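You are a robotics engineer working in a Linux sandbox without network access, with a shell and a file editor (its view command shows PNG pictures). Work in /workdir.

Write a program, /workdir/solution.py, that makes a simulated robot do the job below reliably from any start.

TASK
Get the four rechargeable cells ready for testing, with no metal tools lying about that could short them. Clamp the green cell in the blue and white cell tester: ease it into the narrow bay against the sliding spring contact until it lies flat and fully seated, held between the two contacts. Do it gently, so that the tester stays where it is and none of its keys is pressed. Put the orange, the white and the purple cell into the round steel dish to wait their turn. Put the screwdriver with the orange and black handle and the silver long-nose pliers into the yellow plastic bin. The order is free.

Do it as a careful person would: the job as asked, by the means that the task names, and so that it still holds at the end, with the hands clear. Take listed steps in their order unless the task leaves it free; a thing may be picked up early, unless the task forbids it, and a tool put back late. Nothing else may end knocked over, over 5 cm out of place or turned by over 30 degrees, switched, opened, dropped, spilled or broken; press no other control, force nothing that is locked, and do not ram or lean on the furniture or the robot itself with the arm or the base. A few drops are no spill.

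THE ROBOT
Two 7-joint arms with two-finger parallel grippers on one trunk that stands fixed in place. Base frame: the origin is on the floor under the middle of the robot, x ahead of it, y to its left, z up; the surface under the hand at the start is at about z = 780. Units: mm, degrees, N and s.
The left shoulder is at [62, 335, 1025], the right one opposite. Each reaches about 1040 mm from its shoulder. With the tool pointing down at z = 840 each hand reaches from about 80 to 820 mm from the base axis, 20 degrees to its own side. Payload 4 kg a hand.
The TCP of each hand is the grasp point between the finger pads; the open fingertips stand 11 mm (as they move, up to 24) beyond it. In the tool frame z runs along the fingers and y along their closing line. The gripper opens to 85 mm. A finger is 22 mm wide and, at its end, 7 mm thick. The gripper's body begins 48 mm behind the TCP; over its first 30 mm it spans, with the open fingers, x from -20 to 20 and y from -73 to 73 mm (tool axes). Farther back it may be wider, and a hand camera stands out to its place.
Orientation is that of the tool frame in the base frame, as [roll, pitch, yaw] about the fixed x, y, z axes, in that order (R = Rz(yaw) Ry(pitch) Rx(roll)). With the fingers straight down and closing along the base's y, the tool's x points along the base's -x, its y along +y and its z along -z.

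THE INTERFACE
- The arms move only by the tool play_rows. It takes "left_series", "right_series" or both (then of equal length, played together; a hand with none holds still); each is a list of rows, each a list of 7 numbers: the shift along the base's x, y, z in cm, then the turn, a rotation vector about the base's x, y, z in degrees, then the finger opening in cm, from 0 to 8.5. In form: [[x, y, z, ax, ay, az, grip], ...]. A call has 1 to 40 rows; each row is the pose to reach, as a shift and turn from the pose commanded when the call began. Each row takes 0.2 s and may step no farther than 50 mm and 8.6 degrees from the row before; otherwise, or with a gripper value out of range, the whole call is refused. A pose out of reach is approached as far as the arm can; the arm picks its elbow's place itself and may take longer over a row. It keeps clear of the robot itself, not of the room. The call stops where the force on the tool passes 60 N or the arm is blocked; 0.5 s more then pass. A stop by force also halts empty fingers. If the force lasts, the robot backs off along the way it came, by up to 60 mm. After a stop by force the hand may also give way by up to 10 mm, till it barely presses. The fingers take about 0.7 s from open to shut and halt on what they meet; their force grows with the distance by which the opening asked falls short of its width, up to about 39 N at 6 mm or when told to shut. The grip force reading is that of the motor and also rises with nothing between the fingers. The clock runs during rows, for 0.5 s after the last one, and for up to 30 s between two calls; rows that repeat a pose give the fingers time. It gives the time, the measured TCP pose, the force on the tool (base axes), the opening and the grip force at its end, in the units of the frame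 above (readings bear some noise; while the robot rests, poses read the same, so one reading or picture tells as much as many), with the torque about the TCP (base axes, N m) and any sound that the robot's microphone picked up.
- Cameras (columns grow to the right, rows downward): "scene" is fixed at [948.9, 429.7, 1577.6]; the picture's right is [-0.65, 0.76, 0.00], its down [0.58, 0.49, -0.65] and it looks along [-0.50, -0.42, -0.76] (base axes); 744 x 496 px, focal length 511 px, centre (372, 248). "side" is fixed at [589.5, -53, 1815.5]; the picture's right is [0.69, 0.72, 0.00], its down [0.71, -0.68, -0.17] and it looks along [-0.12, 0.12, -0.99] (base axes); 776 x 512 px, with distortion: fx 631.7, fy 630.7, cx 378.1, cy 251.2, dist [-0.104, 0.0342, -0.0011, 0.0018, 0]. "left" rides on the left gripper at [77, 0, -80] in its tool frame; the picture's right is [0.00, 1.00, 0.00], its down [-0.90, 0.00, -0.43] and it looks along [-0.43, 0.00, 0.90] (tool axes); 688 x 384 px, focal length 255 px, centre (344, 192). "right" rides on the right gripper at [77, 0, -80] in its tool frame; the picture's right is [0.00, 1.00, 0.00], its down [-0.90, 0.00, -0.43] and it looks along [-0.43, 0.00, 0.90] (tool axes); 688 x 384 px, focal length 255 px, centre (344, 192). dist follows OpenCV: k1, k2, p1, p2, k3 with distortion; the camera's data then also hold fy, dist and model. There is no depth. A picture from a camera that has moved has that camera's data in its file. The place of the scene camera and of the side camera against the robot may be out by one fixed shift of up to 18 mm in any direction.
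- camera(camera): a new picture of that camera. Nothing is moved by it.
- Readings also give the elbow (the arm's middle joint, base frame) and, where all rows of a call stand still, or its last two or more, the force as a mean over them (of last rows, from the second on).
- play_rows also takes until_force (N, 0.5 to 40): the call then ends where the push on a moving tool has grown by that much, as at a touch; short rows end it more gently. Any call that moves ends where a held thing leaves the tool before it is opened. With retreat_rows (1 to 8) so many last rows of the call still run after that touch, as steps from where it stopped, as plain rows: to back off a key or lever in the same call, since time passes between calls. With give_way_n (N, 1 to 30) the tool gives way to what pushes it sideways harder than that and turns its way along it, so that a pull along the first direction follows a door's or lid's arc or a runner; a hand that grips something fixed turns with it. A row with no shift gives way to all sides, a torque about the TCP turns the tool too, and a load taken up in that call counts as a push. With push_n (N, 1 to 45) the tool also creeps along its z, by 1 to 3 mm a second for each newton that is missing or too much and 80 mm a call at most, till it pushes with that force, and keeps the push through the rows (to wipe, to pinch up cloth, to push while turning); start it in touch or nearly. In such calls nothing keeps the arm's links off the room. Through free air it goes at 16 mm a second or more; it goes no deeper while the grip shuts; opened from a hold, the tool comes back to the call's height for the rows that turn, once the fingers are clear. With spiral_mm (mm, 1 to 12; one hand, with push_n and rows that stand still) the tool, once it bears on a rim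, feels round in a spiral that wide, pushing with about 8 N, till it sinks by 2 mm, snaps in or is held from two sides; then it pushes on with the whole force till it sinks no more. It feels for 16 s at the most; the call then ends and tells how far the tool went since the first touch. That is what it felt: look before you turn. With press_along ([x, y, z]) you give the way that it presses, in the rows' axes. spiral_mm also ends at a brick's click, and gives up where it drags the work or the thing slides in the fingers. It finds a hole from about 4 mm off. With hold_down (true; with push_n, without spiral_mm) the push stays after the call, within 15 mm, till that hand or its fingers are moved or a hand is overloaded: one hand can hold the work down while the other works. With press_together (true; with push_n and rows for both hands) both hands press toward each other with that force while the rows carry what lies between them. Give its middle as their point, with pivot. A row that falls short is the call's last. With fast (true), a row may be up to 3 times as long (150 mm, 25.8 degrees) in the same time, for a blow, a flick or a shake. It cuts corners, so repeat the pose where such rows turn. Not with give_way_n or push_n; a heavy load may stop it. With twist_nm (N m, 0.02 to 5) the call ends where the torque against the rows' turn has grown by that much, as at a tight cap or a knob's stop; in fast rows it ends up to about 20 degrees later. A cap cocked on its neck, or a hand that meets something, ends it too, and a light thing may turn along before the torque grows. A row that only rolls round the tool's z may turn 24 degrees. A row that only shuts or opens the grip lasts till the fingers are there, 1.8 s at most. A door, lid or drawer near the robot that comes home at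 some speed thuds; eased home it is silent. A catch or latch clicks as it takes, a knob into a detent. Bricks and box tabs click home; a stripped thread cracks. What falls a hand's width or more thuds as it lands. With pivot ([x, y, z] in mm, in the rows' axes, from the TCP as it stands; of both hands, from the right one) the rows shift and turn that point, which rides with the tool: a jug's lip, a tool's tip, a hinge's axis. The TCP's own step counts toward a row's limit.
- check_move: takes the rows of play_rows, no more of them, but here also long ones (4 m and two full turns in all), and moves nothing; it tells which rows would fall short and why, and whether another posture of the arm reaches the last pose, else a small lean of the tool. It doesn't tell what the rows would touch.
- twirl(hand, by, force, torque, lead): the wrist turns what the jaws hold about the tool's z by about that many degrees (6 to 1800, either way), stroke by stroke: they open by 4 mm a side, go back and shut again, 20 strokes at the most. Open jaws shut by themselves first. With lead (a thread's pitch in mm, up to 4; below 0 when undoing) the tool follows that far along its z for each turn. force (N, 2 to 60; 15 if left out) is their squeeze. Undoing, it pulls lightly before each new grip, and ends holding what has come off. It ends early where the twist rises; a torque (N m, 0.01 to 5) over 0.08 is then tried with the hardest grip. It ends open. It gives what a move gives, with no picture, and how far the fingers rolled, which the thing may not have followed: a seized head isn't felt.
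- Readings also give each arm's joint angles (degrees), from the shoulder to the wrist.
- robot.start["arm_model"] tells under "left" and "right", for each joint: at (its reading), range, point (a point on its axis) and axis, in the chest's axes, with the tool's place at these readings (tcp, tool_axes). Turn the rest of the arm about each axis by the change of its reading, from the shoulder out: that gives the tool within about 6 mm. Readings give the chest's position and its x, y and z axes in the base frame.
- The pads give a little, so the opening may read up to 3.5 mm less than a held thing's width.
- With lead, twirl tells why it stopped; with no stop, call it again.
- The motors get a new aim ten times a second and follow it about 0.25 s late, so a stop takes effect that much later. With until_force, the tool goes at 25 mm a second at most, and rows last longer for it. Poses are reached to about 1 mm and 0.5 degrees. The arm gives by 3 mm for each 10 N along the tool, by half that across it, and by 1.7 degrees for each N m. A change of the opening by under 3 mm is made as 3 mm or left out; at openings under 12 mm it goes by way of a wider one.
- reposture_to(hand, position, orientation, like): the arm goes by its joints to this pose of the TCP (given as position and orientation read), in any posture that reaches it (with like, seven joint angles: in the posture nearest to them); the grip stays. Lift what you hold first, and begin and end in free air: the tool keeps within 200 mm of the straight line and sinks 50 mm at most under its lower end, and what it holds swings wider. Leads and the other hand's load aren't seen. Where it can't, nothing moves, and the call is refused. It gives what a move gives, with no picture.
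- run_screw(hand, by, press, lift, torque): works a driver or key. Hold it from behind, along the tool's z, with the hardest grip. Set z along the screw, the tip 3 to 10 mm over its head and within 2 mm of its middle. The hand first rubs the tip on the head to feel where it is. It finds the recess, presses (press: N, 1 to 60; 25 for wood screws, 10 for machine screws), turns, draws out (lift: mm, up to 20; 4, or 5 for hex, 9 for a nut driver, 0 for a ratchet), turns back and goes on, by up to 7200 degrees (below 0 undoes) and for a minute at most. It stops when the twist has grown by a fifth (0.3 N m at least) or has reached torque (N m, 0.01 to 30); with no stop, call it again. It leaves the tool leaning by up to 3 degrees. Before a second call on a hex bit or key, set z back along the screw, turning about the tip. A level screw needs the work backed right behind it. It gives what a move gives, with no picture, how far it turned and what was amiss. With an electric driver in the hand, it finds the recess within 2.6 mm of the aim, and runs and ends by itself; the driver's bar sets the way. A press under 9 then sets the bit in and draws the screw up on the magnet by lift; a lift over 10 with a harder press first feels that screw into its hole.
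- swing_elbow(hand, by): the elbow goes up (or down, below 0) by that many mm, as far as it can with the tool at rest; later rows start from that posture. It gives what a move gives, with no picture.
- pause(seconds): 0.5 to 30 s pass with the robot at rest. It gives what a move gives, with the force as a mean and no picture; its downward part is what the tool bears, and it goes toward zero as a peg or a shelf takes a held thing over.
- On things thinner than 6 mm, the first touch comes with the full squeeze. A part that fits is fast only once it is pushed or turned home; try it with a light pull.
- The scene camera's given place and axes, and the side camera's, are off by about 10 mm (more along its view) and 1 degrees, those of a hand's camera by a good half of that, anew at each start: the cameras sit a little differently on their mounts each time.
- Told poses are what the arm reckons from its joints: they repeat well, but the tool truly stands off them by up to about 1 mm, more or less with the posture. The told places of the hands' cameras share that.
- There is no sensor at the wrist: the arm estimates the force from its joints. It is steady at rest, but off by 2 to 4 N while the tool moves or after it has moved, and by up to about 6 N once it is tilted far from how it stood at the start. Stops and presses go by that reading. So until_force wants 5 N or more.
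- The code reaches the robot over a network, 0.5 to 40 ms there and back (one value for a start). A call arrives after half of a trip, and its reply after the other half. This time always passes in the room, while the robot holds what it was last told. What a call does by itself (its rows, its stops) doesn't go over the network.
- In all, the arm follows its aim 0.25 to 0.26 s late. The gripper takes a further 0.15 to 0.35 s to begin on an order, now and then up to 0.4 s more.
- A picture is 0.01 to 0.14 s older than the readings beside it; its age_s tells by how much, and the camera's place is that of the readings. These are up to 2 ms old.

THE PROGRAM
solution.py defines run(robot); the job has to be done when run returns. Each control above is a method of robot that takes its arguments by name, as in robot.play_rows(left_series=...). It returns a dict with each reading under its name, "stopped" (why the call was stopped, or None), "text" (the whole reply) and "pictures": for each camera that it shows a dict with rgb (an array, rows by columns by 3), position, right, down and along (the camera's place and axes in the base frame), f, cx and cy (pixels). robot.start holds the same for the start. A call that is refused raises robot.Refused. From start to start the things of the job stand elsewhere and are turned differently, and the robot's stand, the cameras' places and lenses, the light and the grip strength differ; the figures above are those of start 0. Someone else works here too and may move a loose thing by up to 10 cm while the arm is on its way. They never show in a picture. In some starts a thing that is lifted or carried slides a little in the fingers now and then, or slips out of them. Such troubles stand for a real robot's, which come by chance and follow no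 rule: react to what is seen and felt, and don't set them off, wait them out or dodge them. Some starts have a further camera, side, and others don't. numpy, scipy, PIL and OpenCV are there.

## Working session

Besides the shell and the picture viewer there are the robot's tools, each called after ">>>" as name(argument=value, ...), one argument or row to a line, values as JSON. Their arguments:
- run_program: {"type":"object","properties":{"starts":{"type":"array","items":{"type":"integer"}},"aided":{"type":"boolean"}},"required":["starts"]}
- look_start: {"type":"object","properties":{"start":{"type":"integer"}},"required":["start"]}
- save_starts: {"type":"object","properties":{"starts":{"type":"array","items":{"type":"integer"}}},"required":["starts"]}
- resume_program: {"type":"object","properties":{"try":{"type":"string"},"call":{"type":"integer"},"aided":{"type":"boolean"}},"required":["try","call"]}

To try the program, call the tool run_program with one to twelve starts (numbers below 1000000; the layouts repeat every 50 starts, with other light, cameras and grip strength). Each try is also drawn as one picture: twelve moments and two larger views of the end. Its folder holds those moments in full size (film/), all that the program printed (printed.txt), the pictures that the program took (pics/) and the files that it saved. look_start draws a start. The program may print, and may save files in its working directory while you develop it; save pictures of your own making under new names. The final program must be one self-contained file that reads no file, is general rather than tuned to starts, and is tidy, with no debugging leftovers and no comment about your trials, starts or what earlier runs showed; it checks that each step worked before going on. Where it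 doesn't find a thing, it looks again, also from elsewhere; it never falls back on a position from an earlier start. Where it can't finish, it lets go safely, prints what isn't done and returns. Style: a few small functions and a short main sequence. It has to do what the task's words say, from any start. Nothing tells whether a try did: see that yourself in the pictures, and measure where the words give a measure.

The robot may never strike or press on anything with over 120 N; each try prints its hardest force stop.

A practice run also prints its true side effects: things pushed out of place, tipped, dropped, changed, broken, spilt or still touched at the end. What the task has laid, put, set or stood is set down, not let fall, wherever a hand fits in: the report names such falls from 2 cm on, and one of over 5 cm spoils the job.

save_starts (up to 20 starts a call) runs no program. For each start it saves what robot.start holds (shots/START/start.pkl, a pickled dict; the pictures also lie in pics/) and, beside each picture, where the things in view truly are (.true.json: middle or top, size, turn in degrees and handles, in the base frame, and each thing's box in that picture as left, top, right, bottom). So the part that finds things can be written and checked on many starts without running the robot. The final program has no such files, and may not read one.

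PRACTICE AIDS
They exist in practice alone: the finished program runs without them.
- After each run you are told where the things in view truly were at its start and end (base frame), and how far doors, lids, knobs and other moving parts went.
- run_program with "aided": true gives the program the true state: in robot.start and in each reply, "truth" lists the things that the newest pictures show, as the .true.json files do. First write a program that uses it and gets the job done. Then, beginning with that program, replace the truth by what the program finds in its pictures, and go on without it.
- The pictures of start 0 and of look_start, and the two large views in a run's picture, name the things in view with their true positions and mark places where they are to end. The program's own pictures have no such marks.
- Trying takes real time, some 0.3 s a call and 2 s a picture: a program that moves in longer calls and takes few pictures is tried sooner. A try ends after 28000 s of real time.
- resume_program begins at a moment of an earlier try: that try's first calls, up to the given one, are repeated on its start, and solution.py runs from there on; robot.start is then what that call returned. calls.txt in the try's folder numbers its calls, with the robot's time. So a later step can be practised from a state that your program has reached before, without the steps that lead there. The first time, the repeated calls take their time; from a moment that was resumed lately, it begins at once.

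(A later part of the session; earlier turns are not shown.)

```bash
cd /workdir; cat src/a_head.py src/b_things.py
```

```text
"""Clamp the green cell in the tester, lay the other cells in the dish and the tools in the bin.

Things are found in the hand cameras' pictures by fitting their outlines. Poses are 4 x 4
matrices in the base frame; lengths are in mm and angles in degrees.
"""
from collections import namedtuple
from dataclasses import dataclass
from itertools import cycle, product

import cv2
import numpy as np
from scipy.optimize import least_squares
from scipy.spatial.transform import Rotation

BENCH = 780.0      # height of the bench top
TRAVEL = 990.0     # at this height the hand and its load clear everything on the bench
UPPER_ARM, FOREARM, HAND = 420.8, 314.4, 310.0
REACH = 724.0      # greatest distance from shoulder to wrist
FOLDED = 310.0     # least such distance
TOUCH = 9.0        # force in N that ends a guarded move
SPREAD = 16.0      # by this much the fingers open wider than what they grip
PIXEL = 2.0        # mm to a pixel of a plan view
ATTEMPTS = 8
LOOKOUTS = {'left': [(390, 150), (720, 110)], 'right': [(370, -70), (630, -80)]}
GLANCES = [(400, -20), (380, 0), (300, 60), (330, -60)]    # the camera's height and turn over a lookout


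class Trouble(Exception):
    """A step did not work."""


# ---------------------------------------------------------------- geometry

def frame(x=0.0, y=0.0, z=0.0, yaw=0.0, pitch=0.0, roll=0.0):
    """The pose with this shift and turn; a stack of poses if given arrays."""
    values = np.stack(np.broadcast_arrays(x, y, z, roll, pitch, yaw), -1).astype(float)
    pose = np.zeros(values.shape[:-1] + (4, 4))
    pose[..., :3, :3] = Rotation.from_euler('xyz', values[..., 3:], degrees=True).as_matrix()
    pose[..., :3, 3] = values[..., :3]
    pose[..., 3, 3] = 1
    return pose


DOWN = frame(pitch=180)
inverse = np.linalg.inv


def carry(pose, points):
    """Points of a pose's own frame in the frame outside it."""
    return np.asarray(points, float) @ np.swapaxes(pose[..., :3, :3], -1, -2) + pose[..., None, :3, 3]


def unit(vectors):
    return vectors / np.linalg.norm(vectors, axis=-1, keepdims=True)


def heading(pose):
    return np.degrees(np.arctan2(pose[..., 1, 0], pose[..., 0, 0]))


def apart(a, b):
    """Distance between two poses, seen from above."""
    return np.hypot(a[..., 0, 3] - b[..., 0, 3], a[..., 1, 3] - b[..., 1, 3])


def drift(a, b):
    """How far a thing has moved or turned between two poses; a change of height counts fivefold."""
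    ends = [(-20, 0, 0), (20, 0, 0)]
    return np.linalg.norm((carry(a, ends) - carry(b, ends)) * (1, 1, 5), axis=1).max()


def grid(*axes):
    """All combinations of the values on the axes, as one array for each axis."""
    return np.array(list(product(*axes)), float).T


def beads(rods):
    """Balls (x, y, z, radius) strung along rods (start, end, radius)."""
    return np.vstack([np.linspace((*a, r), (*b, r), 2 + int(np.linalg.norm(np.subtract(a, b)) / r))
                      for a, b, r in rods])


def fingertip(gap):
    """How far the fingertips stand beyond the TCP."""
    return np.sqrt(57.5 ** 2 - (gap / 2 - 5.5) ** 2) - 33


def hand_balls(gap):
    """The gripper and its camera as balls in the tool frame."""
    y, z = gap / 2, fingertip(gap)
    crank = np.arccos((y - 5.5) / 57.5) - 0.99
    link = [(y + 8, z - 42), (y + 25.5, z - 51), (30.6 + 31.7 * np.cos(crank), 31.7 * np.sin(crank) - 84), (30, -84)]
    rods = [((x, y + 3.5, z - 3.5), (x, y + 3.5, z - 12), 3.5) for x in (-7.5, 0, 7.5)]
    rods += [((x, y + 6.5, z - 13), (x, y + 8, z - 42), 6.5) for x in (-5, 5)]
    rods += [((x, y + 8, z - 44), (x, 13, -78), 7) for x in (-13, 13)]
    rods += [((x, *a), (x, *b), 6.8) for a, b in zip(link, link[1:]) for x in (-7, 7)]
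    rods += [((0, 15, -85), (0, 15, -110), 24), ((0, 0, -140), (0, 0, -300), 40),
             ((82, 5, -100), (40, 5, -135), 18), ((-44, 5, -98), (-44, 5, -120), 15),
             ((60, 0, -165), (60, 25, -165), 24)]
    half = beads(rods)
    return np.vstack([half, half * [1, -1, 1, 1]])


def clearance(poses, balls, things):
    """For each pose, the room between its balls and the things, also on the way down to it."""
    points = carry(poses, balls[:, :3])
    room = np.full(len(poses), 99.0)
    for thing in things:
        for a, b, radius, top in thing.shape.walls:
            start, end = carry(thing.pose, [(*a, top), (*b, top)])
            along, offset = (end - start)[:2], points[..., :2] - start[:2]
            share = np.clip(offset @ along / (along @ along), 0, 1)
            beside = np.linalg.norm(offset - share[..., None] * along, axis=-1) - radius
            over = np.maximum(points[..., 2] - start[2], 0)
            distance = np.where(over > 0, np.hypot(np.maximum(beside, 0), over), beside)
            room = np.minimum(room, (distance - balls[:, 3]).min(-1))
    return room


# ---------------------------------------------------------------- the things

Edge = namedtuple('Edge', 'points normals colour facing round weight')


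@dataclass
class Shape:
    """A thing's build, in a frame that lies on its support with x along the thing."""
    edges: list              # what the cameras see of it
    walls: list              # what is in the hand's way: (start, end, radius, height)
    axis: float              # height of its middle line, or of a container's rim
    least: float             # the least match that counts as finding it
    body: np.ndarray = None  # balls that stand for it while it is carried
    grips: list = None       # where to grip it: (x, y, yaw, width)
    bite: float = 0          # how far the fingertips go past its middle line
    round: bool = False
    symmetry: float = 360    # turned by this much, it looks the same
    floor: float = 0         # height of a container's floor
    room: tuple = None       # half length and breadth of that floor
    curb: float = 0          # height of the side walls of a bay too narrow for the fingers


def edge(corners, height, colour, facing=0, round=False):
    """A line with the colour on its left.

    With facing 1 it shows only from its right side, with -1 only from its left. A round edge is
    the flank of a body turned about the x axis.
    """
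    corners = np.column_stack([corners, np.broadcast_to(height, len(corners))])
    run = np.r_[0, np.cumsum(np.linalg.norm(np.diff(corners, axis=0), axis=1))]
    stations = np.linspace(0, run[-1], int(np.clip(run[-1] / 4, 4, 40)) + 1)
    line = np.column_stack([np.interp(stations, run, column) for column in corners.T])
    normals = np.cross(np.diff(line, axis=0), (0, 0, 1))
    return Edge((line[1:] + line[:-1]) / 2, unit(normals), colour, facing, round, 0.5 if facing else 1)


def both_sides(corners, *rest, **more):
    """An edge and its mirror image across the x axis."""
    return [edge(corners, *rest, **more), edge([(x, -y) for x, y in corners[::-1]], *rest, **more)]


def ring(radius, start=0, end=360):
    angles = np.radians(np.linspace(start, end, 17))
    return radius * np.column_stack([np.cos(angles), np.sin(angles)])


def cell_shape(colour, grips):
    """An end that faces the camera shows the top of its metal contact, the other that of the sleeve."""
    edges = both_sides([(22, 7), (-22, 7)], 7, colour, round=True)
    for side, (arc, facing) in product((1, -1), [(ring(4.2, 65, 115), 1), (ring(6, 45, 135), -1)]):
        edges.append(edge([(24.4 * side, -y * side) for y in arc[:, 0]], 7 + arc[:, 1], colour, facing))
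    return Shape(edges, [((-20, 0), (20, 0), 7, 14)], 7, 0.72, beads([((-19, 0, 7), (19, 0, 7), 7)]),
                 grips=[(x, 0, 0, 14) for x in grips], bite=4, round=True, symmetry=180)


def screwdriver_shape():
    edges = both_sides([(28, 13.4), (8, 16.4), (-26, 15.4)], 15, 'dark', round=True)
    edges += both_sides([(55, 12.4), (37, 12.4)], 15, 'orange', round=True)
    edges += both_sides([(150, 2.6), (66, 2.6)], 15, 'steel', round=True)
    edges += [edge([(33.5, 8), (33.5, -8)], 26, 'orange'), edge([(-29, -9), (-29, 9)], 28, 'orange'),
              edge([(-45, 7), (-46, 0), (-45, -7)], 21, 'orange')]
    rods = [(-31, 20, 16), (30, 47, 13), (62, 155, 3.5)]
    return Shape(edges, [((a, 0), (b, 0), r, 15 + r) for a, b, r in rods], 15, 0.64,
                 beads([((a, 0, 15), (b, 0, 15), r) for a, b, r in rods]),
                 grips=[(0, 0, 0, 32), (10, 0, 0, 32)], bite=10, round=True)


def pliers_shape(opening):
    """The frame lies under the pivot, with x toward the nose."""
    def swung(points):
        return carry(frame(yaw=-opening / 2), [(x, y, 0) for x, y in points])[:, :2].tolist()

    jaw = [(x, -y) for x, y in swung([(44, -1), (13, -6.8), (1, -8.3), (-8, -9)])]
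    outer = swung([(-15, 9.5), (-27, 12.8), (-41, 19), (-51, 24), (-64, 28.7), (-77, 31), (-92, 30), (-106, 26)])
    inner = swung([(-105, 22.5), (-92, 25.5), (-78, 26), (-65, 22.7), (-48, 15), (-31, 6.8)])
    edges = [edge for line in (jaw, outer, inner) for edge in both_sides(line, 3.5, 'steel')]
    spine = [(42, 0), (0, 0), (-20, 0)] + swung([(-50, 19), (-77, 28), (-106, 24)])
    walls = [((a[0], a[1] * side), (b[0], b[1] * side), radius, 7)
             for a, b, radius in zip(spine, spine[1:], (4, 9, 6, 4, 3)) for side in (1, -1)]
    handle = zip(swung([(-57, 22.6), (-76, 28)]), (22, 8))
    grips = [(x, y * side, -side * (slope + opening / 2), 7) for (x, y), slope in handle for side in (1, -1)]
    return Shape(edges, walls, 3.5, 0.6, beads([((*a, 3.5), (*b, 3.5), r) for a, b, r, _ in walls]),
                 grips=[(-3, 0, 0, 17)] + grips, bite=4.2)


def bin_shape():
    """The low front is at -x."""
    rim = [[(110, 75), (-110, 75)], [(-117, 73.5), (-117, 69.5)], [(117.4, 0), (117.4, 68)]]
    foot = [[(105, 71.7), (-105, 71.7)], [(114.3, 0), (114.3, 65)], [(-114.3, 65), (-114.3, 0)]]
    edges = [edge for line in rim for edge in both_sides(line, 124.5, 'yellow', facing=-1)]
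    edges += [edge for line in foot for edge in both_sides(line, 2.3, 'yellow', facing=1)]
    edges += both_sides([(-116.3, 55), (-116.3, 0)], 69, 'yellow', facing=-1)
    walls = [((-116, 73.5 * side), (116, 73.5 * side), 1.5, 125) for side in (1, -1)]
    walls += [((-114, 72 * side), (-114, 64 * side), 3, 125) for side in (1, -1)]
    walls += [((111.5, -70), (111.5, 70), 6, 125), ((-114, -70), (-114, 70), 3, 70)]
    return Shape(edges, walls, 125, 0.75, floor=3.5, room=(112, 70))


def dish_shape():
    edges = [edge(ring(73.5, start, start + 90), 42, 'rim') for start in range(0, 360, 90)]
    rim = ring(71)
    return Shape(edges, [(a, b, 4, 42) for a, b in zip(rim, rim[1:])], 42, 0.54,
                 round=True, symmetry=1, floor=14, room=(60, 60))


def tester_shape():
    """The frame lies under the middle of the bay, with x from the spring to the fixed contact."""
    face = [[(104, 22.5), (-22, 22.5)], [(-22, -44.4), (104, -44.4)],
            [(114.4, -32), (114.4, 12)], [(-34.8, -15), (-34.8, -33)]]
    screen = [[(70.8, -33), (70.8, 17)], [(73, 19.1), (102, 19.1)],
              [(104.3, 17), (104.3, -33)], [(102, -35.3), (73, -35.3)]]
    edges = [edge(line, 18.5, 'pale') for line in face + screen]
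    for height, facing in ((18.5, -1), (23, 1)):
        edges += both_sides([(-22, 12.4), (24, 12.4)], height, 'pale', facing)
    return Shape(edges, [((-26, y), (109, y), 12, 25) for y in np.linspace(-35, 15.5, 5)], 18, 0.72,
                 floor=18, room=(30, 12), curb=23)


class Thing:
    def __init__(self, name, *shapes, home=None):
        self.name, self.shapes, self.home = name, shapes, home
        self.shape, self.pose, self.done = shapes[0], None, False
        self.clamps = self.shape.curb > 0
        self.origin = None    # where it was last taken from the bench
        self.tried = []       # tool poses at which it was to be taken or set down

    def outline(self):
        return carry(self.pose, np.vstack([line.points for line in self.shape.edges]))

    def can_hold(self, thing):
        return thing.home is self if self.clamps else bool(self.shape.room and thing.home)

    def encloses(self, pose):
        place = (inverse(self.pose) @ pose)[:2, 3] / self.shape.room
        return np.linalg.norm(place, 2 if self.shape.round else np.inf) < 1
```

```bash
cd /workdir; cat src/c_see.py
```

```text
# ---------------------------------------------------------------- seeing

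def background(image, size):
    """The median round each pixel, for values from 0 to 255."""
    return cv2.medianBlur(np.clip(image, 0, 255).astype(np.uint8), size).astype(np.float32)


def colour_maps(rgb):
    """For each colour two pictures: one that steps down by 1 or more at its edges, one that is 1 on it."""
    image = cv2.GaussianBlur(rgb.astype(np.float32), (0, 0), 0.6)
    r, g, b = cv2.split(image)
    grey = (r + g + b) / 3 + 15
    light = np.log(grey)
    vivid = np.ptp(image, axis=2) / (image.max(2) + 20)
    warmth = 100 + 100 * cv2.GaussianBlur(((r + g) / 2 - b) / grey, (0, 0), 0.8)
    tint = abs(warmth - background(warmth, 61)) / 100
    contrast = abs(light - np.log(background(grey, 31)))
    hues = {'green': (g - np.maximum(r, b)) / 18, 'purple': ((r + b) / 2 - g - 0.2 * abs(b - r)) / 16,
            'orange': (r - g - 0.3 * abs(g - b)) / 18, 'yellow': (np.minimum(r, g) - b) / 25}
    maps = {name: (hue, 2 * hue - 0.5) for name, hue in hues.items()}
    bright, plain = (grey - 70) / 30, (0.55 - vivid) / 0.2
    maps.update(pale=(r / 35, bright), dark=(-light / 0.25, (170 - grey) / 30),
                white=((light + 3 * tint) / 0.15, np.minimum(bright, (0.35 - vivid) / 0.1)),
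                steel=((contrast + 16 * tint) / 0.4, np.minimum(plain, bright + 1)),
                rim=(light / 0.15, np.minimum(plain, bright + 1)))
    return {name: (steps, np.clip(cover, 0, 1)) for name, (steps, cover) in maps.items()}


def sample(image, pixels):
    """The image's values at a table of (column, row) places."""
    places = (pixels - 0.5).astype(np.float32)
    return cv2.remap(image, places, None, cv2.INTER_LINEAR, borderMode=cv2.BORDER_REPLICATE)


class View:
    """A picture from a hand camera, with a mask of what the hand and its load leave free."""

    def __init__(self, picture, arm):
        self.arm, self.tool = arm, arm.pose
        self.focal, self.centre = picture['f'], np.array([picture['cx'], picture['cy']])
        self.maps = colour_maps(picture['rgb'])
        self.free = np.zeros(picture['rgb'].shape[:2], np.uint8)
        self.free[4:-4, 4:-4] = 1
        self.hide(inverse(arm.mount), hand_balls(arm.gap))

    def local(self, pose):
        """A pose as the camera sees it."""
        return inverse(self.tool @ self.arm.mount) @ pose

    def eye(self):
        return (self.tool @ self.arm.mount)[:3, 3]

    def pixels(self, points):
        return points[..., :2] / np.maximum(points[..., 2:], 1) * self.focal + self.centre

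    def hide(self, pose, balls):
        centres = carry(pose, balls[:, :3])
        for pixel, depth, radius in zip(self.pixels(centres), centres[:, 2], balls[:, 3]):
            if depth > 40:
                cv2.circle(self.free, pixel.astype(int).tolist(), int(radius * self.focal / depth) + 2, 0, -1)

    def shows(self, pixels):
        column, row = np.clip(pixels, 0, np.subtract(self.free.shape[::-1], 1)).astype(int).T
        return self.free[row, column].T > 0


Trace = namedtuple('Trace', 'points across pixels weights match share')


def trace(view, line, pose, span):
    """Where an edge truly runs in a picture, within span mm of where the pose puts it."""
    eye = inverse(pose)[:3, 3]
    points = line.points
    due = line.facing * ((eye - points) * line.normals).sum(1) >= 0
    if line.round:
        centres = points * (1, 0, 1)
        points = centres + points[:, 1:2] * unit(np.cross((1, 0, 0), centres - eye))
    local = carry(pose, points)
    pixels = view.pixels(local)
    along = unit(view.pixels(carry(pose, points + np.cross((0, 0, 1), line.normals))) - pixels)
    keep = due & view.shows(pixels)
    if keep.sum() < 3:
        return None
    points, pixels, along = points[keep], pixels[keep], along[keep]
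    across = along[:, ::-1] * (-1, 1)
    scale = view.focal / np.median(local[keep, 2])
    width = max(span * scale, 1.5)
    offsets = np.arange(-np.ceil(width) - 2, np.ceil(width) + 2.1, 0.5)
    rays = pixels[:, None] + offsets[:, None] * across[:, None]
    steps, cover = view.maps[line.colour]
    strips = [sample(steps, rays + k * along[:, None]) for k in (-1, 0, 1)]
    profile = sum(strips) / 3
    step, offsets = profile[:, :-6] - profile[:, 6:], offsets[3:-3]
    askew = 1.5 * (strips[0] - strips[2])[:, 3:-3] / np.maximum(abs(step), 0.5)
    step = abs(step) if line.colour == 'rim' else step
    worth = sample(cover, rays[:, :-6]) * np.exp(-askew ** 2)
    best = 1 + (step * worth * np.exp(-0.5 * (offsets / width) ** 2))[:, 1:-1].argmax(1)
    rows = np.arange(len(step))
    before, peak, after = (step[rows, best + k] for k in (-1, 0, 1))
    shift = offsets[best] + np.clip((after - before) / np.maximum(2 * peak - before - after, 1e-3) / 4, -2, 2)
    weights = np.clip(peak, 0, 1) * worth[rows, best]
    match = np.mean(weights * np.exp(-0.5 * (shift / (0.8 + scale)) ** 2))
    return Trace(points, across, pixels + shift[:, None] * across, weights, match, keep.mean())


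def fit(views, shape, model, slack, spans, need=0.6):
    """Fit an outline to pictures; give the values found and how well it matches (0 to 1).

    model(values, view) is the thing's pose as that camera sees it, and slack is how far each value
    may be expected to lie from zero. One more value takes up the swelling of blurred edges. A full
    match needs the given share of the outline in view.
    """
    def traces(view, span):
        found = (trace(view, line, model(values[:-1], view), span) for line in shape.edges)
        return [each for each in found if each]

    def misfit(values, tolerance):
        parts = [values[:-1] / slack / 2]
        for view, (points, across, pixels, weights) in targets:
            seen = view.pixels(carry(model(values[:-1], view), points))
            off = ((seen - pixels) * across).sum(1) + values[-1]
            parts += [weights * np.sign(off) * tolerance * np.sqrt(np.log1p((off / tolerance) ** 2)),
                      weights * values[-1] / 3]
        return np.concatenate(parts)

    values = np.zeros(len(slack) + 1)
    for span in spans:
        targets = [(view, [np.concatenate(column) for column in list(zip(*found))[:4]])
                   for view in views for found in [traces(view, span)] if found]
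        values = least_squares(misfit, values, args=[0.3 + span / 5], max_nfev=8).x
    found = [each for view in views for each in traces(view, 2)]
    expected = len(views) * sum(line.weight for line in shape.edges)
    shares = sum(each.share for each in found)
    return values[:-1], sum(each.match * each.share for each in found) / max(shares, need * expected)


def slopes(view, plan, colour, height, facing):
    """How a colour falls off along x and y at a grid of places, where such an edge can show."""
    pixels = view.pixels(carry(view.local(frame(z=height)), plan))
    steps, cover = view.maps[colour]
    steps = np.minimum(steps, 2) if colour == 'yellow' else steps
    flat = cv2.GaussianBlur(sample(cv2.GaussianBlur(steps, (0, 0), 0.7), pixels), (0, 0), 0.7)
    slope = -(cv2.Sobel(flat, -1, 1, 0) + 1j * cv2.Sobel(flat, -1, 0, 1)) / 4
    toward = (view.eye() - plan) @ (1, -1j, 0)
    slope *= view.shows(pixels) & (facing * (slope * toward).real >= 0)
    slope = (slope / np.hypot(abs(slope), 0.5)) ** (2 if colour == 'rim' else 1)
    slope *= cv2.blur(sample(cv2.dilate(cover, None), pixels), (3, 3))
    return slope.real.astype(np.float32), slope.imag.astype(np.float32)


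def candidates(view, shape, centre, radius, count=4):
    """The likeliest poses of an outline round a place on its support, from plan views of a picture."""
    points = np.vstack([line.points for line in shape.edges])
    middle = (points.min(0) + points.max(0)) / 2 * (1, 1, 0)
    extent = np.linalg.norm((points - middle)[:, :2], axis=1).max()
    half, margin = int(radius / PIXEL), int(extent / PIXEL) + 2
    ticks = np.arange(-half - margin, half + margin) * PIXEL
    plan = centre + np.stack(np.broadcast_arrays(ticks, ticks[:, None], 0), -1)
    layers = [(line.colour, round(line.points[:, 2].mean()), line.facing) for line in shape.edges]
    fields = {layer: slopes(view, plan, *layer) for layer in set(layers)}

    best, best_yaw = np.zeros((2, 2 * half, 2 * half), np.float32)
    for yaw in np.arange(0, 360, min(np.degrees(5 / extent), 10)):
        score, turn = np.zeros_like(best), frame(yaw=yaw)
        for line, layer in zip(shape.edges, layers):
            stride = 1 + len(line.points) // 9
            places = np.rint(carry(turn, line.points[::stride] - middle)[:, :2] / PIXEL).astype(int) + margin
            normals = (carry(turn, line.normals[::stride]) @ (1, 1j, 0)) ** (2 if line.colour == 'rim' else 1)
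            for (column, row), normal in zip(places, normals * line.weight / len(places)):
                for field, part in zip(fields[layer], (normal.real, normal.imag)):
                    cv2.scaleAdd(field[row:row + 2 * half, column:column + 2 * half], part, score, score)
        best_yaw[score > best] = yaw
        best = np.maximum(best, score)

    best /= sum(line.weight for line in shape.edges)
    peaks = np.argwhere((best == cv2.dilate(best, np.ones((9, 9)))) & (best > 0.15))
    peaks = sorted(map(tuple, peaks), key=lambda peak: -best[peak])[:count]
    return [frame(*plan[row + margin, column + margin], best_yaw[row, column]) @ frame(*-middle)
            for row, column in peaks]


Sighting = namedtuple('Sighting', 'match pose shape')


def refine(view, shape, pose, need=0.6):
    """The sighting near a pose; an uncalibrated camera may misjudge its height."""
    slack = (10, 10, 0.1 if view.arm.calibrated else 8, 10)
    values, match = fit([view], shape, lambda values, view: view.local(pose @ frame(*values)),
                        slack, (7, 4, 2), need)
    return Sighting(match, pose @ frame(values[0], values[1], 0, values[3]), shape)


def search(view, thing, things):
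    """Sightings of a thing on the bench or in a container, but not behind or within another thing.

    A thing whose last place is out of sight is taken to be there still.
    """
    if thing.pose is not None and view.shows(view.pixels(carry(view.local(frame()), thing.outline()))).mean() < 0.3:
        return
    eye = view.eye()
    centre, radius = (eye, 300) if thing.pose is None else (thing.pose[:3, 3], 140)
    others = [other for other in things if other is not thing and other.pose is not None]
    for shape in thing.shapes:
        for pose in candidates(view, shape, np.array([*centre[:2], BENCH]), radius):
            ray = eye - carry(pose, [(0, 0, shape.axis)])[0]
            container = None
            for other in others:
                raised = frame(*ray * other.shape.floor / ray[2]) @ pose
                if other.can_hold(thing) and other.encloses(raised):
                    pose, container = raised, other
            start = carry(pose, [(0, 0, shape.axis)])[0]
            sight = beads([(start, (start + eye) / 2, 2)])
            if clearance(frame()[None], sight, [other for other in others if other is not container]) > -4:
                yield refine(view, shape, pose)


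def spot(thing, views, things):
    """Find a thing in these pictures and note its pose; give the match, or 0 if it does not show.

    Where it was before, a poorer match will do, as it may be partly hidden.
    """
    def aligned(pose):
        """Of the poses that look alike, the one nearest to the last."""
        turn = 0 if thing.pose is None else heading(inverse(pose) @ thing.pose)
        return pose @ frame(yaw=round(turn / thing.shape.symmetry) * thing.shape.symmetry)

    def stayed(sighting):
        return thing.pose is not None and drift(aligned(sighting.pose), thing.pose) < 6

    least, sightings = thing.shape.least, []
    if thing.pose is not None:
        sightings = [each for view in views for each in [refine(view, thing.shape, thing.pose, 0.3)]
                     if each.match > least * (0.7 if stayed(each) else 1)]
    if all(each.match < least + 0.12 for each in sightings):
        sightings += [each for view in views for each in search(view, thing, things) if each.match > least]
    if not sightings:
        return 0
    match, pose, thing.shape = max(sightings, key=lambda each: each.match + 0.12 * stayed(each))
    thing.pose = aligned(pose)
    return match


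def gauge(view, shape, tool):
    """The tool's pose in the frame of its load: as it was, unless the load has clearly slid or tilted."""
    def slid(values):
        return tool @ frame(values[0], 0, values[1], pitch=values[2])

    def model(values, view):
        return inverse(slid(values) @ view.arm.mount)

    _, unmoved = fit([view], shape, model, (3, 1, 2), ())
    values, match = fit([view], shape, model, (3, 1, 2), (10, 5, 2, 1))
    return slid(values) if match > max(0.72, unmoved + 0.3) else tool


def fit_mount(arm, thing, views):
    """Find how the camera sits on the hand, from views of one thing from several sides."""
    def model(values, view):
        return inverse(view.tool @ arm.mount @ frame(*values[3:])) @ thing.pose @ frame(*values[:2], 0, values[2])

    values, match = fit(views, thing.shape, model, (10, 10, 5, 6, 6, 6, 0.7, 0.7, 0.7), (14, 8, 4, 2, 1))
    if match > thing.shape.least:
        arm.mount, arm.calibrated = arm.mount @ frame(*values[3:]), True
        thing.pose = thing.pose @ frame(*values[:2], 0, values[2])
    return match
```

```bash
cd /workdir; cat src/d_arm.py src/e_plan.py
```

```text
# ---------------------------------------------------------------- the arms

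class Arm:
    def __init__(self, robot, side):
        self.robot, self.side = robot, side
        self.sign = 1 if side == 'left' else -1
        self.shoulder = frame(62, 335 * self.sign, 1025)
        self.mount = frame(77, 0, -80, yaw=90, roll=-25.4)
        self.other, self.parked, self.calibrated = None, False, False
        self.load = self.grasp = None
        self.glances = cycle(GLANCES)
        self.read(robot.start)
        self.aim, self.grip = self.pose, 85.0

    def read(self, reply):
        self.pose = frame(*reply[self.side + '_position'], *reply[self.side + '_orientation'][::-1])
        self.gap, self.twist = reply[self.side + '_finger_gap'], reply[self.side + '_joint angles'][6]

    def follow(self, reply, goal):
        """Take in the reply to a move; tell whether the hand got to its goal."""
        self.read(reply)
        arrived = not reply['stopped'] and 'out of reach' not in reply['text']
        self.aim = goal if arrived else self.pose
        return arrived

    def wrist(self, pose):
        """The wrist's place as seen from the shoulder."""
        return pose[..., :3, 3] - HAND * pose[..., :3, 2] - self.shoulder[:3, 3]

    def posture(self, pose):
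        """The shoulder's turn and the wrist's bend and twist in the elbow-up posture for a pose."""
        x, y, z = np.moveaxis(self.wrist(pose), -1, 0)
        stretch, bearing = np.sqrt(x ** 2 + y ** 2 + z ** 2), np.arctan2(y, x)
        sag = np.clip((FOREARM ** 2 + stretch ** 2 - UPPER_ARM ** 2) / (2 * FOREARM * stretch), -1, 1)
        slope = np.arcsin(z / stretch) - np.arccos(sag)
        forearm = np.cos(slope) * np.cos(bearing), np.cos(slope) * np.sin(bearing), np.sin(slope)
        x, y, z = np.einsum('i...,...ij->j...', forearm, pose[..., :3, :3])
        return np.degrees([-self.sign * bearing, np.arccos(z), -self.sign * np.arctan2(y, x)])

    def reaches(self, poses):
        stretch = np.linalg.norm(self.wrist(poses), axis=-1)
        return (FOLDED < stretch) & (stretch < REACH) & (self.posture(poses)[1] < 110)

    def strain(self, poses):
        """A cost for poses that twist the wrist near its end, or cannot be reached straight from above."""
        twist = abs(self.posture(poses)[2])
        fits = self.reaches(poses) & (twist < 160) & (self.posture(frame(z=50) @ poses)[1] < 110)
        return 100 * ~fits + np.maximum(twist - 120, 0) / 15

    def above(self, pose, rise=None):
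        """The pose raised, by default to the travel height, and drawn in to stay in reach."""
        raised = frame(z=max(TRAVEL - pose[2, 3], 0) if rise is None else rise) @ pose
        options = frame(*-np.outer(unit(self.wrist(raised)[:2]), range(200))) @ raised
        return options[self.reaches(options).argmax()]

    def move(self, goal, grip=None, step=40.0, settle=0, **guard):
        """Go straight to a pose; tell whether the hand got there."""
        self.grip = self.grip if grip is None else min(grip, 85.0)
        shift = goal[:3, 3] - self.aim[:3, 3]
        turn = Rotation.from_matrix(goal[:3, :3] @ self.aim[:3, :3].T).as_rotvec(degrees=True)
        count = min(1 + int(max(np.linalg.norm(shift) / step, np.linalg.norm(turn) / 7)), 36)
        shares = [k / count for k in range(1, count + 1)] + [1] * settle
        rows = [np.r_[shift * s / 10, turn * s, self.grip / 10].tolist() for s in shares]
        return self.follow(self.robot.play_rows(**{self.side + '_series': rows}, **guard), goal)

    def set_grip(self, grip):
        self.move(self.aim, grip, settle=3)

    def lower(self, goal):
        """Go down gently, stopping at a touch; tell how far the hand is from the goal."""
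        self.move(goal, step=10, until_force=TOUCH)
        return np.linalg.norm(self.pose[:3, 3] - goal[:3, 3])

    def rise(self):
        if self.aim[2, 3] < TRAVEL - 100:
            self.move(self.above(self.aim, 30), step=15)
        if self.aim[2, 3] < TRAVEL - 10:
            self.move(self.above(self.aim))

    def swing(self, goal):
        """Rise, then go through free air to a pose: by the joints, or else straight with the wrist untwisted."""
        self.rise()
        shoulder, bend, twist = self.posture(goal).tolist()
        try:
            reply = self.robot.reposture_to(
                hand=self.side, position=goal[:3, 3].tolist(),
                orientation=Rotation.from_matrix(goal[:3, :3]).as_euler('xyz', degrees=True).tolist(),
                like=[shoulder, 30, 0, 80, 0, bend, min(max(twist, -155), 155)])
            arrived = self.follow(reply, goal)
        except self.robot.Refused:
            untwisted = self.aim @ frame(yaw=-self.sign * self.twist), goal @ frame(yaw=-self.sign * twist)
            arrived = all(self.move(pose) for pose in (*untwisted, goal))
        if not arrived:
            raise Trouble('the move was cut short')

    def park(self):
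        if not self.parked:
            self.swing(frame(250, 450 * self.sign, 1150, yaw=180 + 30 * self.sign) @ DOWN)
            self.parked = True

    def travel(self, goal):
        self.other.park()
        self.parked = False
        self.swing(self.above(goal))
        if goal[2, 3] < TRAVEL - 5:
            self.lower(goal)

    def look(self):
        """A view from where the hand is, which also shows how a load sits in the fingers."""
        view = View(self.robot.camera(camera=self.side)['pictures'][self.side], self)
        if self.load:
            self.grasp = self.grasp._replace(tool=gauge(view, self.load.shape, self.grasp.tool))
            view.hide(inverse(self.grasp.tool @ self.mount), self.load.shape.body)
        return view

    def overlook(self, x, y, height, turn=0):
        """A view from straight above a place on the bench."""
        outward = np.degrees(np.arctan2(y - self.shoulder[1, 3], x - self.shoulder[0, 3]))
        tool = frame(yaw=outward + 180 + turn, pitch=15) @ DOWN
        camera = (tool @ self.mount)[:3, 3]
        self.travel(self.above(frame(*[x, y, BENCH + height] - camera) @ tool, 0))
        return self.look()

    def scan(self):
        """Views over this arm's side of the bench, from other angles each time."""
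        height, turn = next(self.glances)
        return [self.overlook(x, y, height, turn) for x, y in LOOKOUTS[self.side]]

    def release(self):
        self.set_grip(max(self.gap, self.grasp.width) + SPREAD / 2)
        self.load = None

    def check_hold(self):
        if self.gap < self.grasp.width - 3:
            self.set_grip(0)
        if self.gap < 1.5:
            self.release()
            raise Trouble('it has slipped from the fingers')


# ---------------------------------------------------------------- planning

Grasp = namedtuple('Grasp', 'merit tool width')    # tool: the tool's pose in the thing's frame
Placing = namedtuple('Placing', 'merit thing tool')    # poses in the frame of the thing's home


def lowest(poses, gaps):
    """Height of the hand's lowest point as the fingers go through these gaps."""
    balls = np.vstack([hand_balls(gap) for gap in gaps])
    return (carry(poses, balls[:, :3])[..., 2] - balls[:, 3]).min(-1)


def lean(tool):
    """How far a grip leans round the axis of a round thing."""
    return np.degrees(np.arcsin(tool[2, 1])) * np.sign(tool[1, 1])


def neighbours(thing, things, around, radius):
    return [other for other in things
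            if other is not thing and other.pose is not None and apart(other.pose, around) < radius]


def repeats(tools, thing):
    """How often a tool pose like each of these has been tried with a thing."""
    return sum((apart(tools, tried) < 15) & (abs(tools - tried)[:, :3, :3].max((1, 2)) < 0.15) for tried in thing.tried)


def plan_grasp(arm, thing, things):
    """The best grip: deep, upright, in reach, clear of the other things and unlike those that failed."""
    shape, options = thing.shape, []
    around = neighbours(thing, things, thing.pose, 400)
    floor = thing.pose[2, 3] + min(1.2, shape.axis - shape.bite)
    for other in around:
        if other.clamps and other.encloses(thing.pose):
            around, floor = [each for each in around if each is not other], BENCH + other.shape.curb + 2
    leans = np.array([0, 3, 5, 7, 9, 12, 15, 20, 25, 32, 40])
    leans = np.union1d(leans, -leans)
    flip, pitch, roll = grid((0, 180), leans, leans[abs(leans) < 30])
    for x, y, yaw, width in shape.grips:
        along = np.where(flip == shape.symmetry, -x, x)    # like ends are gripped alike
        tools = thing.pose @ frame(along, y, shape.axis, yaw + flip, pitch, roll) @ DOWN
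        tools = tools @ frame(z=shape.bite - fingertip(width))
        lost = np.maximum(floor - lowest(tools, (width, width + SPREAD)), 0) / -tools[:, 2, 2]
        tools = tools @ frame(z=-lost)
        room = clearance(tools, hand_balls(width + SPREAD), around)
        merit = (np.minimum(room, 8) + 2 * np.minimum(room - 2, 0) - 10 * (lost / shape.bite) ** 2
                 - abs(pitch) / 12 - abs(roll) * (0.1 if shape.round else width / 30) - np.hypot(x, y) / 20
                 - arm.strain(tools) - 2 * repeats(tools, thing))
        options.append(Grasp(merit.max(), inverse(thing.pose) @ tools[merit.argmax()], width))
    return max(options, key=lambda grasp: grasp.merit)


def plan_placing(arm, thing, grasp, things):
    """The best place in the thing's home: clear of the walls, and beside what lies there."""
    shape, home = thing.shape, thing.home
    contents = [other for other in neighbours(thing, things, home.pose, 115) if other.home is home]
    taller = [other for other in neighbours(thing, things, home.pose, 300) if other.shape.axis > home.shape.axis]
    length, breadth = np.multiply(home.shape.room, 0.7)
    x, y, yaw = grid(np.linspace(-length, length, 21), np.linspace(-breadth, breadth, 17), range(0, 360, 10))
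    places = home.pose @ frame(x, y, home.shape.floor, yaw)
    places = places[clearance(places, shape.body[::2], [home]) > 5]
    places = places[::1 + len(places) // 700]
    outward = apart(places @ frame(*shape.body[:, :3].mean(0)), home.pose)
    worth = np.minimum(clearance(places, shape.body, contents), 8) / 4 + outward / 30

    index, roll = grid(range(len(places)), np.arange(-18, 19, 6) - lean(grasp.tool) if shape.round else [0])
    places, worth = places[index.astype(int)], worth[index.astype(int)]
    tools = places @ frame(z=shape.axis, roll=roll) @ frame(z=-shape.axis) @ grasp.tool
    gap = grasp.width + SPREAD / 2
    hand = hand_balls(gap)
    room = np.min([clearance(tools, hand, [home]), clearance(tools, hand, taller) - 10,
                   clearance(places, shape.body, [home])], 0)
    drop = np.maximum(places[:, 2, 3] + 0.5 - lowest(tools, (grasp.width, gap)), 0)
    merit = (np.minimum(room, 8) + np.minimum(clearance(tools, hand, contents), 8) / 4 + worth
             - drop - 3 * abs(tools[:, 2, 1]) - arm.strain(tools) - 2 * repeats(tools, thing))
    best = merit.argmax()
    return Placing(merit[best], *inverse(home.pose) @ [places[best], frame(z=drop[best] + 0.5) @ tools[best]])
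```

```bash
cd /workdir; cat src/f_job.py; cat dev/cramp.py
```

```text
# ---------------------------------------------------------------- the job

def survey(arms, wanted, things):
    """Look over the bench for those of the wanted things that are lost, anew from other sides."""
    for _ in GLANCES:
        lost = [thing for thing in wanted if thing.pose is None]
        if lost:
            views = [view for arm in arms for view in arm.scan()]
            for thing in lost:
                spot(thing, views, things)


def calibrate(arm, thing):
    """Find the hand camera's true place by looking at one thing from all sides."""
    for _ in range(ATTEMPTS):
        views = arm.scan()
        if spot(thing, views, []):
            x, y, _ = thing.outline().mean(0)
            views += [arm.overlook(x, y, thing.shape.axis + rise, turn)
                      for turn, rise in ((-135, 190), (-45, 290), (45, 190), (135, 290))]
            if fit_mount(arm, thing, views) > thing.shape.least:
                return
        thing.pose = None
    raise Trouble(f'the {thing.name} cannot be found')


def confirm(arm, thing, things):
    """Look whether a thing, its neighbours and the load are still where they were; give its match."""
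    grasp, view = arm.grasp, arm.look()
    before = {other: other.pose for other in neighbours(arm.load, things, thing.pose, 220)}
    matches = {other: spot(other, [view], things) for other in before}
    if not matches[thing]:
        thing.pose = None
        raise Trouble(f'lost sight of the {thing.name}')
    for other, pose in before.items():
        if drift(other.pose, pose) > 10 and not other.done:
            raise Trouble(f'the {other.name} moved')
    if arm.load and apart(arm.grasp.tool, grasp.tool) > 4:
        raise Trouble('it has slid in the fingers')
    return matches[thing]


def lift(arm, things):
    """Lift the load and, as far as the way is clear, draw it in from the bench's near and left edges."""
    middle = np.mean([thing.pose[:2, 3] for thing in things if thing.pose is not None], 0)
    shift = np.clip(middle - arm.aim[:2, 3], (0, -120), (80, 0))
    way = np.array([arm.above(frame(*shift * share) @ arm.aim, 45 + 25 * share) for share in np.linspace(0, 1, 6)])
    around = neighbours(arm.load, things, arm.aim, 400)
    room = np.minimum(clearance(way, hand_balls(arm.gap), around),
                      clearance(way @ inverse(arm.grasp.tool), arm.load.shape.body, around))
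    arm.move(way[0], step=15)
    arm.move(way[np.cumprod(room[1:] > 6).sum()], step=25)
    arm.rise()
    arm.check_hold()
    arm.look()


def pick_up(arms, thing, things):
    """Take a thing with the arm that is best placed for it, and give that arm."""
    options = []
    for arm in arms:
        grasp = plan_grasp(arm, thing, things)
        if not thing.home.clamps:
            options.append((grasp.merit + plan_placing(arm, thing, grasp, things).merit, arm, grasp))
        elif arm.side == 'right':
            options.append((grasp.merit, arm, grasp))
    _, arm, grasp = max(options, key=lambda option: option[0])
    thing.tried.append(thing.pose @ grasp.tool)
    arm.travel(arm.above(thing.pose @ grasp.tool))
    arm.set_grip(grasp.width + SPREAD)
    match = confirm(arm, thing, things)
    arm.lower(arm.above(thing.pose @ grasp.tool, 50))
    if max(match, confirm(arm, thing, things)) < thing.shape.least:
        thing.pose = None
        raise Trouble('it does not look right from near by')
    arm.move(arm.above(thing.pose @ grasp.tool, 40))
    if arm.lower(thing.pose @ grasp.tool) > 3:
        raise Trouble('the fingers met something')
    if thing.origin is None or thing.pose[2, 3] < BENCH + 1:
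        thing.origin = thing.pose
    arm.load, arm.grasp = thing, grasp
    arm.set_grip(0)
    if not max(grasp.width - 6, 1.5) < arm.gap < grasp.width + 5:
        arm.release()
        raise Trouble('the fingers did not take it')
    lift(arm, things)
    return arm


def approach(arm, target, rise, things):
    """Carry the load to a little above a tool pose, given in its home's frame."""
    home = arm.load.home
    arm.travel(arm.above(home.pose @ target))
    arm.check_hold()
    confirm(arm, home, things)
    arm.lower(arm.above(home.pose @ target, rise))
    arm.check_hold()
    confirm(arm, home, things)


def put_away(arm, thing, things):
    """Set the load down in the dish or the bin, and see that it lies there."""
    home = thing.home
    placing = plan_placing(arm, thing, arm.grasp, things)
    thing.tried.append(home.pose @ placing.tool)
    approach(arm, placing.tool, home.shape.axis + 8, things)
    if arm.lower(home.pose @ placing.tool) > 15:
        raise Trouble('the hand met something')
    arm.release()
    thing.pose = home.pose @ placing.thing
    arm.rise()
    arm.set_grip(85)
    check_home(thing, [arm.look()], things)


def check_home(thing, views, things):
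    """See whether a thing lies in its home, where the others may partly cover it."""
    if not spot(thing, views, things):
        for view, other in product(views, neighbours(thing, things, thing.home.pose, 115)):
            if other.home is thing.home:
                view.hide(view.local(other.pose), other.shape.body)
        if not spot(thing, views, things):
            thing.pose = None
    thing.done = thing.pose is not None and thing.home.encloses(thing.pose)


def seat(arm, cell, things):
    """Set the cell's front against the fixed contact, lower its tail along the spring, press it flat.

    The cell is held near its tail, so that the spring cannot lever it round in the fingers.
    """
    tester = cell.home

    def target(along, height, tilt):
        """The tool's pose that puts the cell's middle so in the bay, with the fingers clear of its walls."""
        _, tool, width = arm.grasp
        pose = (frame(along, 0, tester.shape.floor + height, pitch=tilt)
                @ frame(yaw=0 if tool[0, 0] > 0 else 180, roll=-lean(tool)) @ frame(z=-cell.shape.axis) @ tool)
        return frame(z=max(tester.shape.curb + 0.8 - lowest(pose, [width]), 0)) @ pose

    if cell.pose[2, 3] > BENCH + 1:
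        put_back(arm)
        raise Trouble('it needs a truer grip, taken from the bench')
    approach(arm, target(-2, 14, 13), 40, things)
    arm.move(tester.pose @ target(-2, 40, 13))
    if arm.lower(tester.pose @ target(-2, 14, 13)) > 3:
        put_back(arm)
        raise Trouble('it met the edge of the bay')
    for station in (2, 14, 13), (2.5, 10.5, 8), (3, 9.4, 2):
        arm.move(tester.pose @ target(*station), step=0.8)
    if arm.pose[2, 3] > arm.aim[2, 3] + 2:    # the tail still rides on the spring
        arm.move(arm.above(arm.aim, -3), step=0.8)
    arm.move(tester.pose @ target(0.5, 9.4, 2), step=0.8)
    arm.move(arm.above(arm.aim, 1.2))    # fingers that bear on the walls would drag the tester as they open
    arm.release()
    cell.pose = tester.pose @ frame(z=tester.shape.floor)
    arm.move(arm.above(arm.aim, 25), step=10)
    press(arm, cell)
    check_seat(arm, cell, things)


def press(arm, cell):
    """Press lightly on the cell's back with shut fingers, first toward its front, then toward its tail."""
    tester = cell.home
    height = tester.shape.floor + 2 * cell.shape.axis + fingertip(0)
    arm.set_grip(0)
    for along in (7, -7):
        top = tester.pose @ frame(along, 0, height, yaw=180) @ DOWN
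        arm.move(arm.above(top, 12))
        arm.move(arm.above(top, -3), step=3, settle=2)
        arm.move(arm.above(top, 12), step=8)
    arm.rise()
    arm.set_grip(85)


def check_seat(arm, cell, things):
    """See from both sides whether the cell lies flat on the floor of the bay."""
    tester, views = cell.home, []
    for yaw in (90, 270):
        arm.travel(tester.pose @ frame(z=75, yaw=yaw, pitch=-10) @ DOWN)
        views.append(arm.look())
    spot(tester, views, things)
    axis = frame(z=cell.shape.axis)
    seated = tester.pose @ frame(z=tester.shape.floor) @ axis
    off, match = fit(views, cell.shape, lambda values, view: view.local(seated @ frame(*values) @ inverse(axis)),
                     (5, 5, 5, 5, 5), (7, 4, 2, 1))
    flat = (abs(off) < (4, 3, 2.5, 5, 4)).all()
    if match > cell.shape.least * (0.7 if flat else 1):
        cell.pose, cell.done = seated @ frame(*off) @ inverse(axis), flat
    elif not spot(cell, views, things):
        cell.pose = None


def put_back(arm):
    """Set the load down where it was taken from the bench."""
    thing = arm.load
    arm.travel(arm.above(thing.origin @ arm.grasp.tool))
    arm.lower(thing.origin @ arm.grasp.tool)
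    arm.release()
    thing.pose = thing.origin
    arm.rise()


def bring_home(arms, thing, things):
    """One attempt to bring a thing from where it lies, or from the hand that holds it, to its home."""
    home = thing.home
    arm = next((arm for arm in arms if arm.load), None)
    if arm is None and not home.clamps and home.encloses(thing.pose):
        thing.done = True
    else:
        deliver = seat if home.clamps else put_away
        deliver(arm or pick_up(arms, thing, things), thing, things)


def transfer(arms, thing, things):
    """Bring a thing to its home, trying again after any trouble."""
    for _ in range(ATTEMPTS):
        try:
            survey(arms, (thing.home, thing), things)
            if thing.pose is None or thing.home.pose is None:
                break
            bring_home(arms, thing, things)
        except Trouble as trouble:
            print(f'{thing.name}: {trouble}')
        if thing.done:
            break
    for arm in arms:
        if arm.load:
            put_back(arm)


def recheck(arm, home, things):
    """Look into a container from above to see that all its things are still there."""
    if home.pose is not None:
        views = [arm.overlook(*home.outline().mean(0)[:2], home.shape.axis + 190, turn) for turn in (-45, 45)]
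        spot(home, views, things)
        for thing in things:
            if thing.home is home and thing.done:
                check_home(thing, views, things)


def stand_clear(arm):
    """Set down whatever the hand still holds, and take the arm out of the way."""
    try:
        if arm.load:
            put_back(arm)
        arm.park()
    except Trouble as trouble:
        print(f'{arm.side} arm: {trouble}')


def run(robot):
    left, right = arms = Arm(robot, 'left'), Arm(robot, 'right')
    left.other, right.other = right, left
    tub, dish, tester = Thing('bin', bin_shape()), Thing('dish', dish_shape()), Thing('tester', tester_shape())
    job = [Thing('pliers', *map(pliers_shape, range(0, 30, 7)), home=tub),
           Thing('screwdriver', screwdriver_shape(), home=tub),
           *[Thing(f'{colour} cell', cell_shape(colour, grips=(0, -12, 12)), home=dish)
             for colour in ('white', 'purple', 'orange')],
           Thing('green cell', cell_shape('green', grips=(10,)), home=tester)]
    things = [tub, dish, tester] + job[::-1]
    try:
        calibrate(left, tub)
        calibrate(right, tester)
        survey(arms, things, things)
        for _ in range(2):
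            left_over = [thing for thing in job if not thing.done]
            for thing in left_over:
                transfer(arms, thing, things)
            for home in (tub, dish) if left_over else ():
                recheck(left, home, things)
    except (Trouble, robot.Refused) as trouble:
        print(f'Stopped: {trouble}')
    for arm in arms:
        stand_clear(arm)
    for thing in job:
        if not thing.done:
            print(f'Not done: the {thing.name} could not be seen to lie in the {thing.home.name}.')
import sys; sys.path.insert(0,'/workdir')
import numpy as np, solution as s
from solution import *
class R:
    start={f'{h}_{k}':v for h in('left','right') for k,v in (('position',[300,0,1100]),('orientation',[180,0,180]),('finger_gap',85),('joint angles',[0]*7))}
arms=Arm(R,'left'),Arm(R,'right')
tub,dish=Thing('bin',bin_shape()),Thing('dish',dish_shape())
tub.pose=frame(334,123,780,-1); dish.pose=frame(582,98,780)
def best(th):
    out=[]
    for arm in arms:
        g=plan_grasp(arm,th,[tub,dish]); t=(th.pose@g.tool)[None]
        out.append((g.merit,float(clearance(t,hand_balls(g.width+SPREAD),[tub,dish])[0]),arm.side,g))
    return max(out,key=lambda o:o[0])
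if __name__=='__main__':
    sd=Thing('screwdriver',screwdriver_shape(),home=tub); sd.pose=frame(466,94,780,88)
    base=list(sd.shape.grips)
    for grips in (base,[(45,0,0,25)],[(75,0,0,5)],[(100,0,0,5)],[(135,0,0,5)]):
        sd.shape.grips[:]=grips; m,room,side,g=best(sd)
        print(grips,round(m,1),'room',round(room,1),side,np.round(g.tool[:3,3]),np.round(Rotation.from_matrix((g.tool@DOWN)[:3,:3]).as_euler('xyz',degrees=True)))
```

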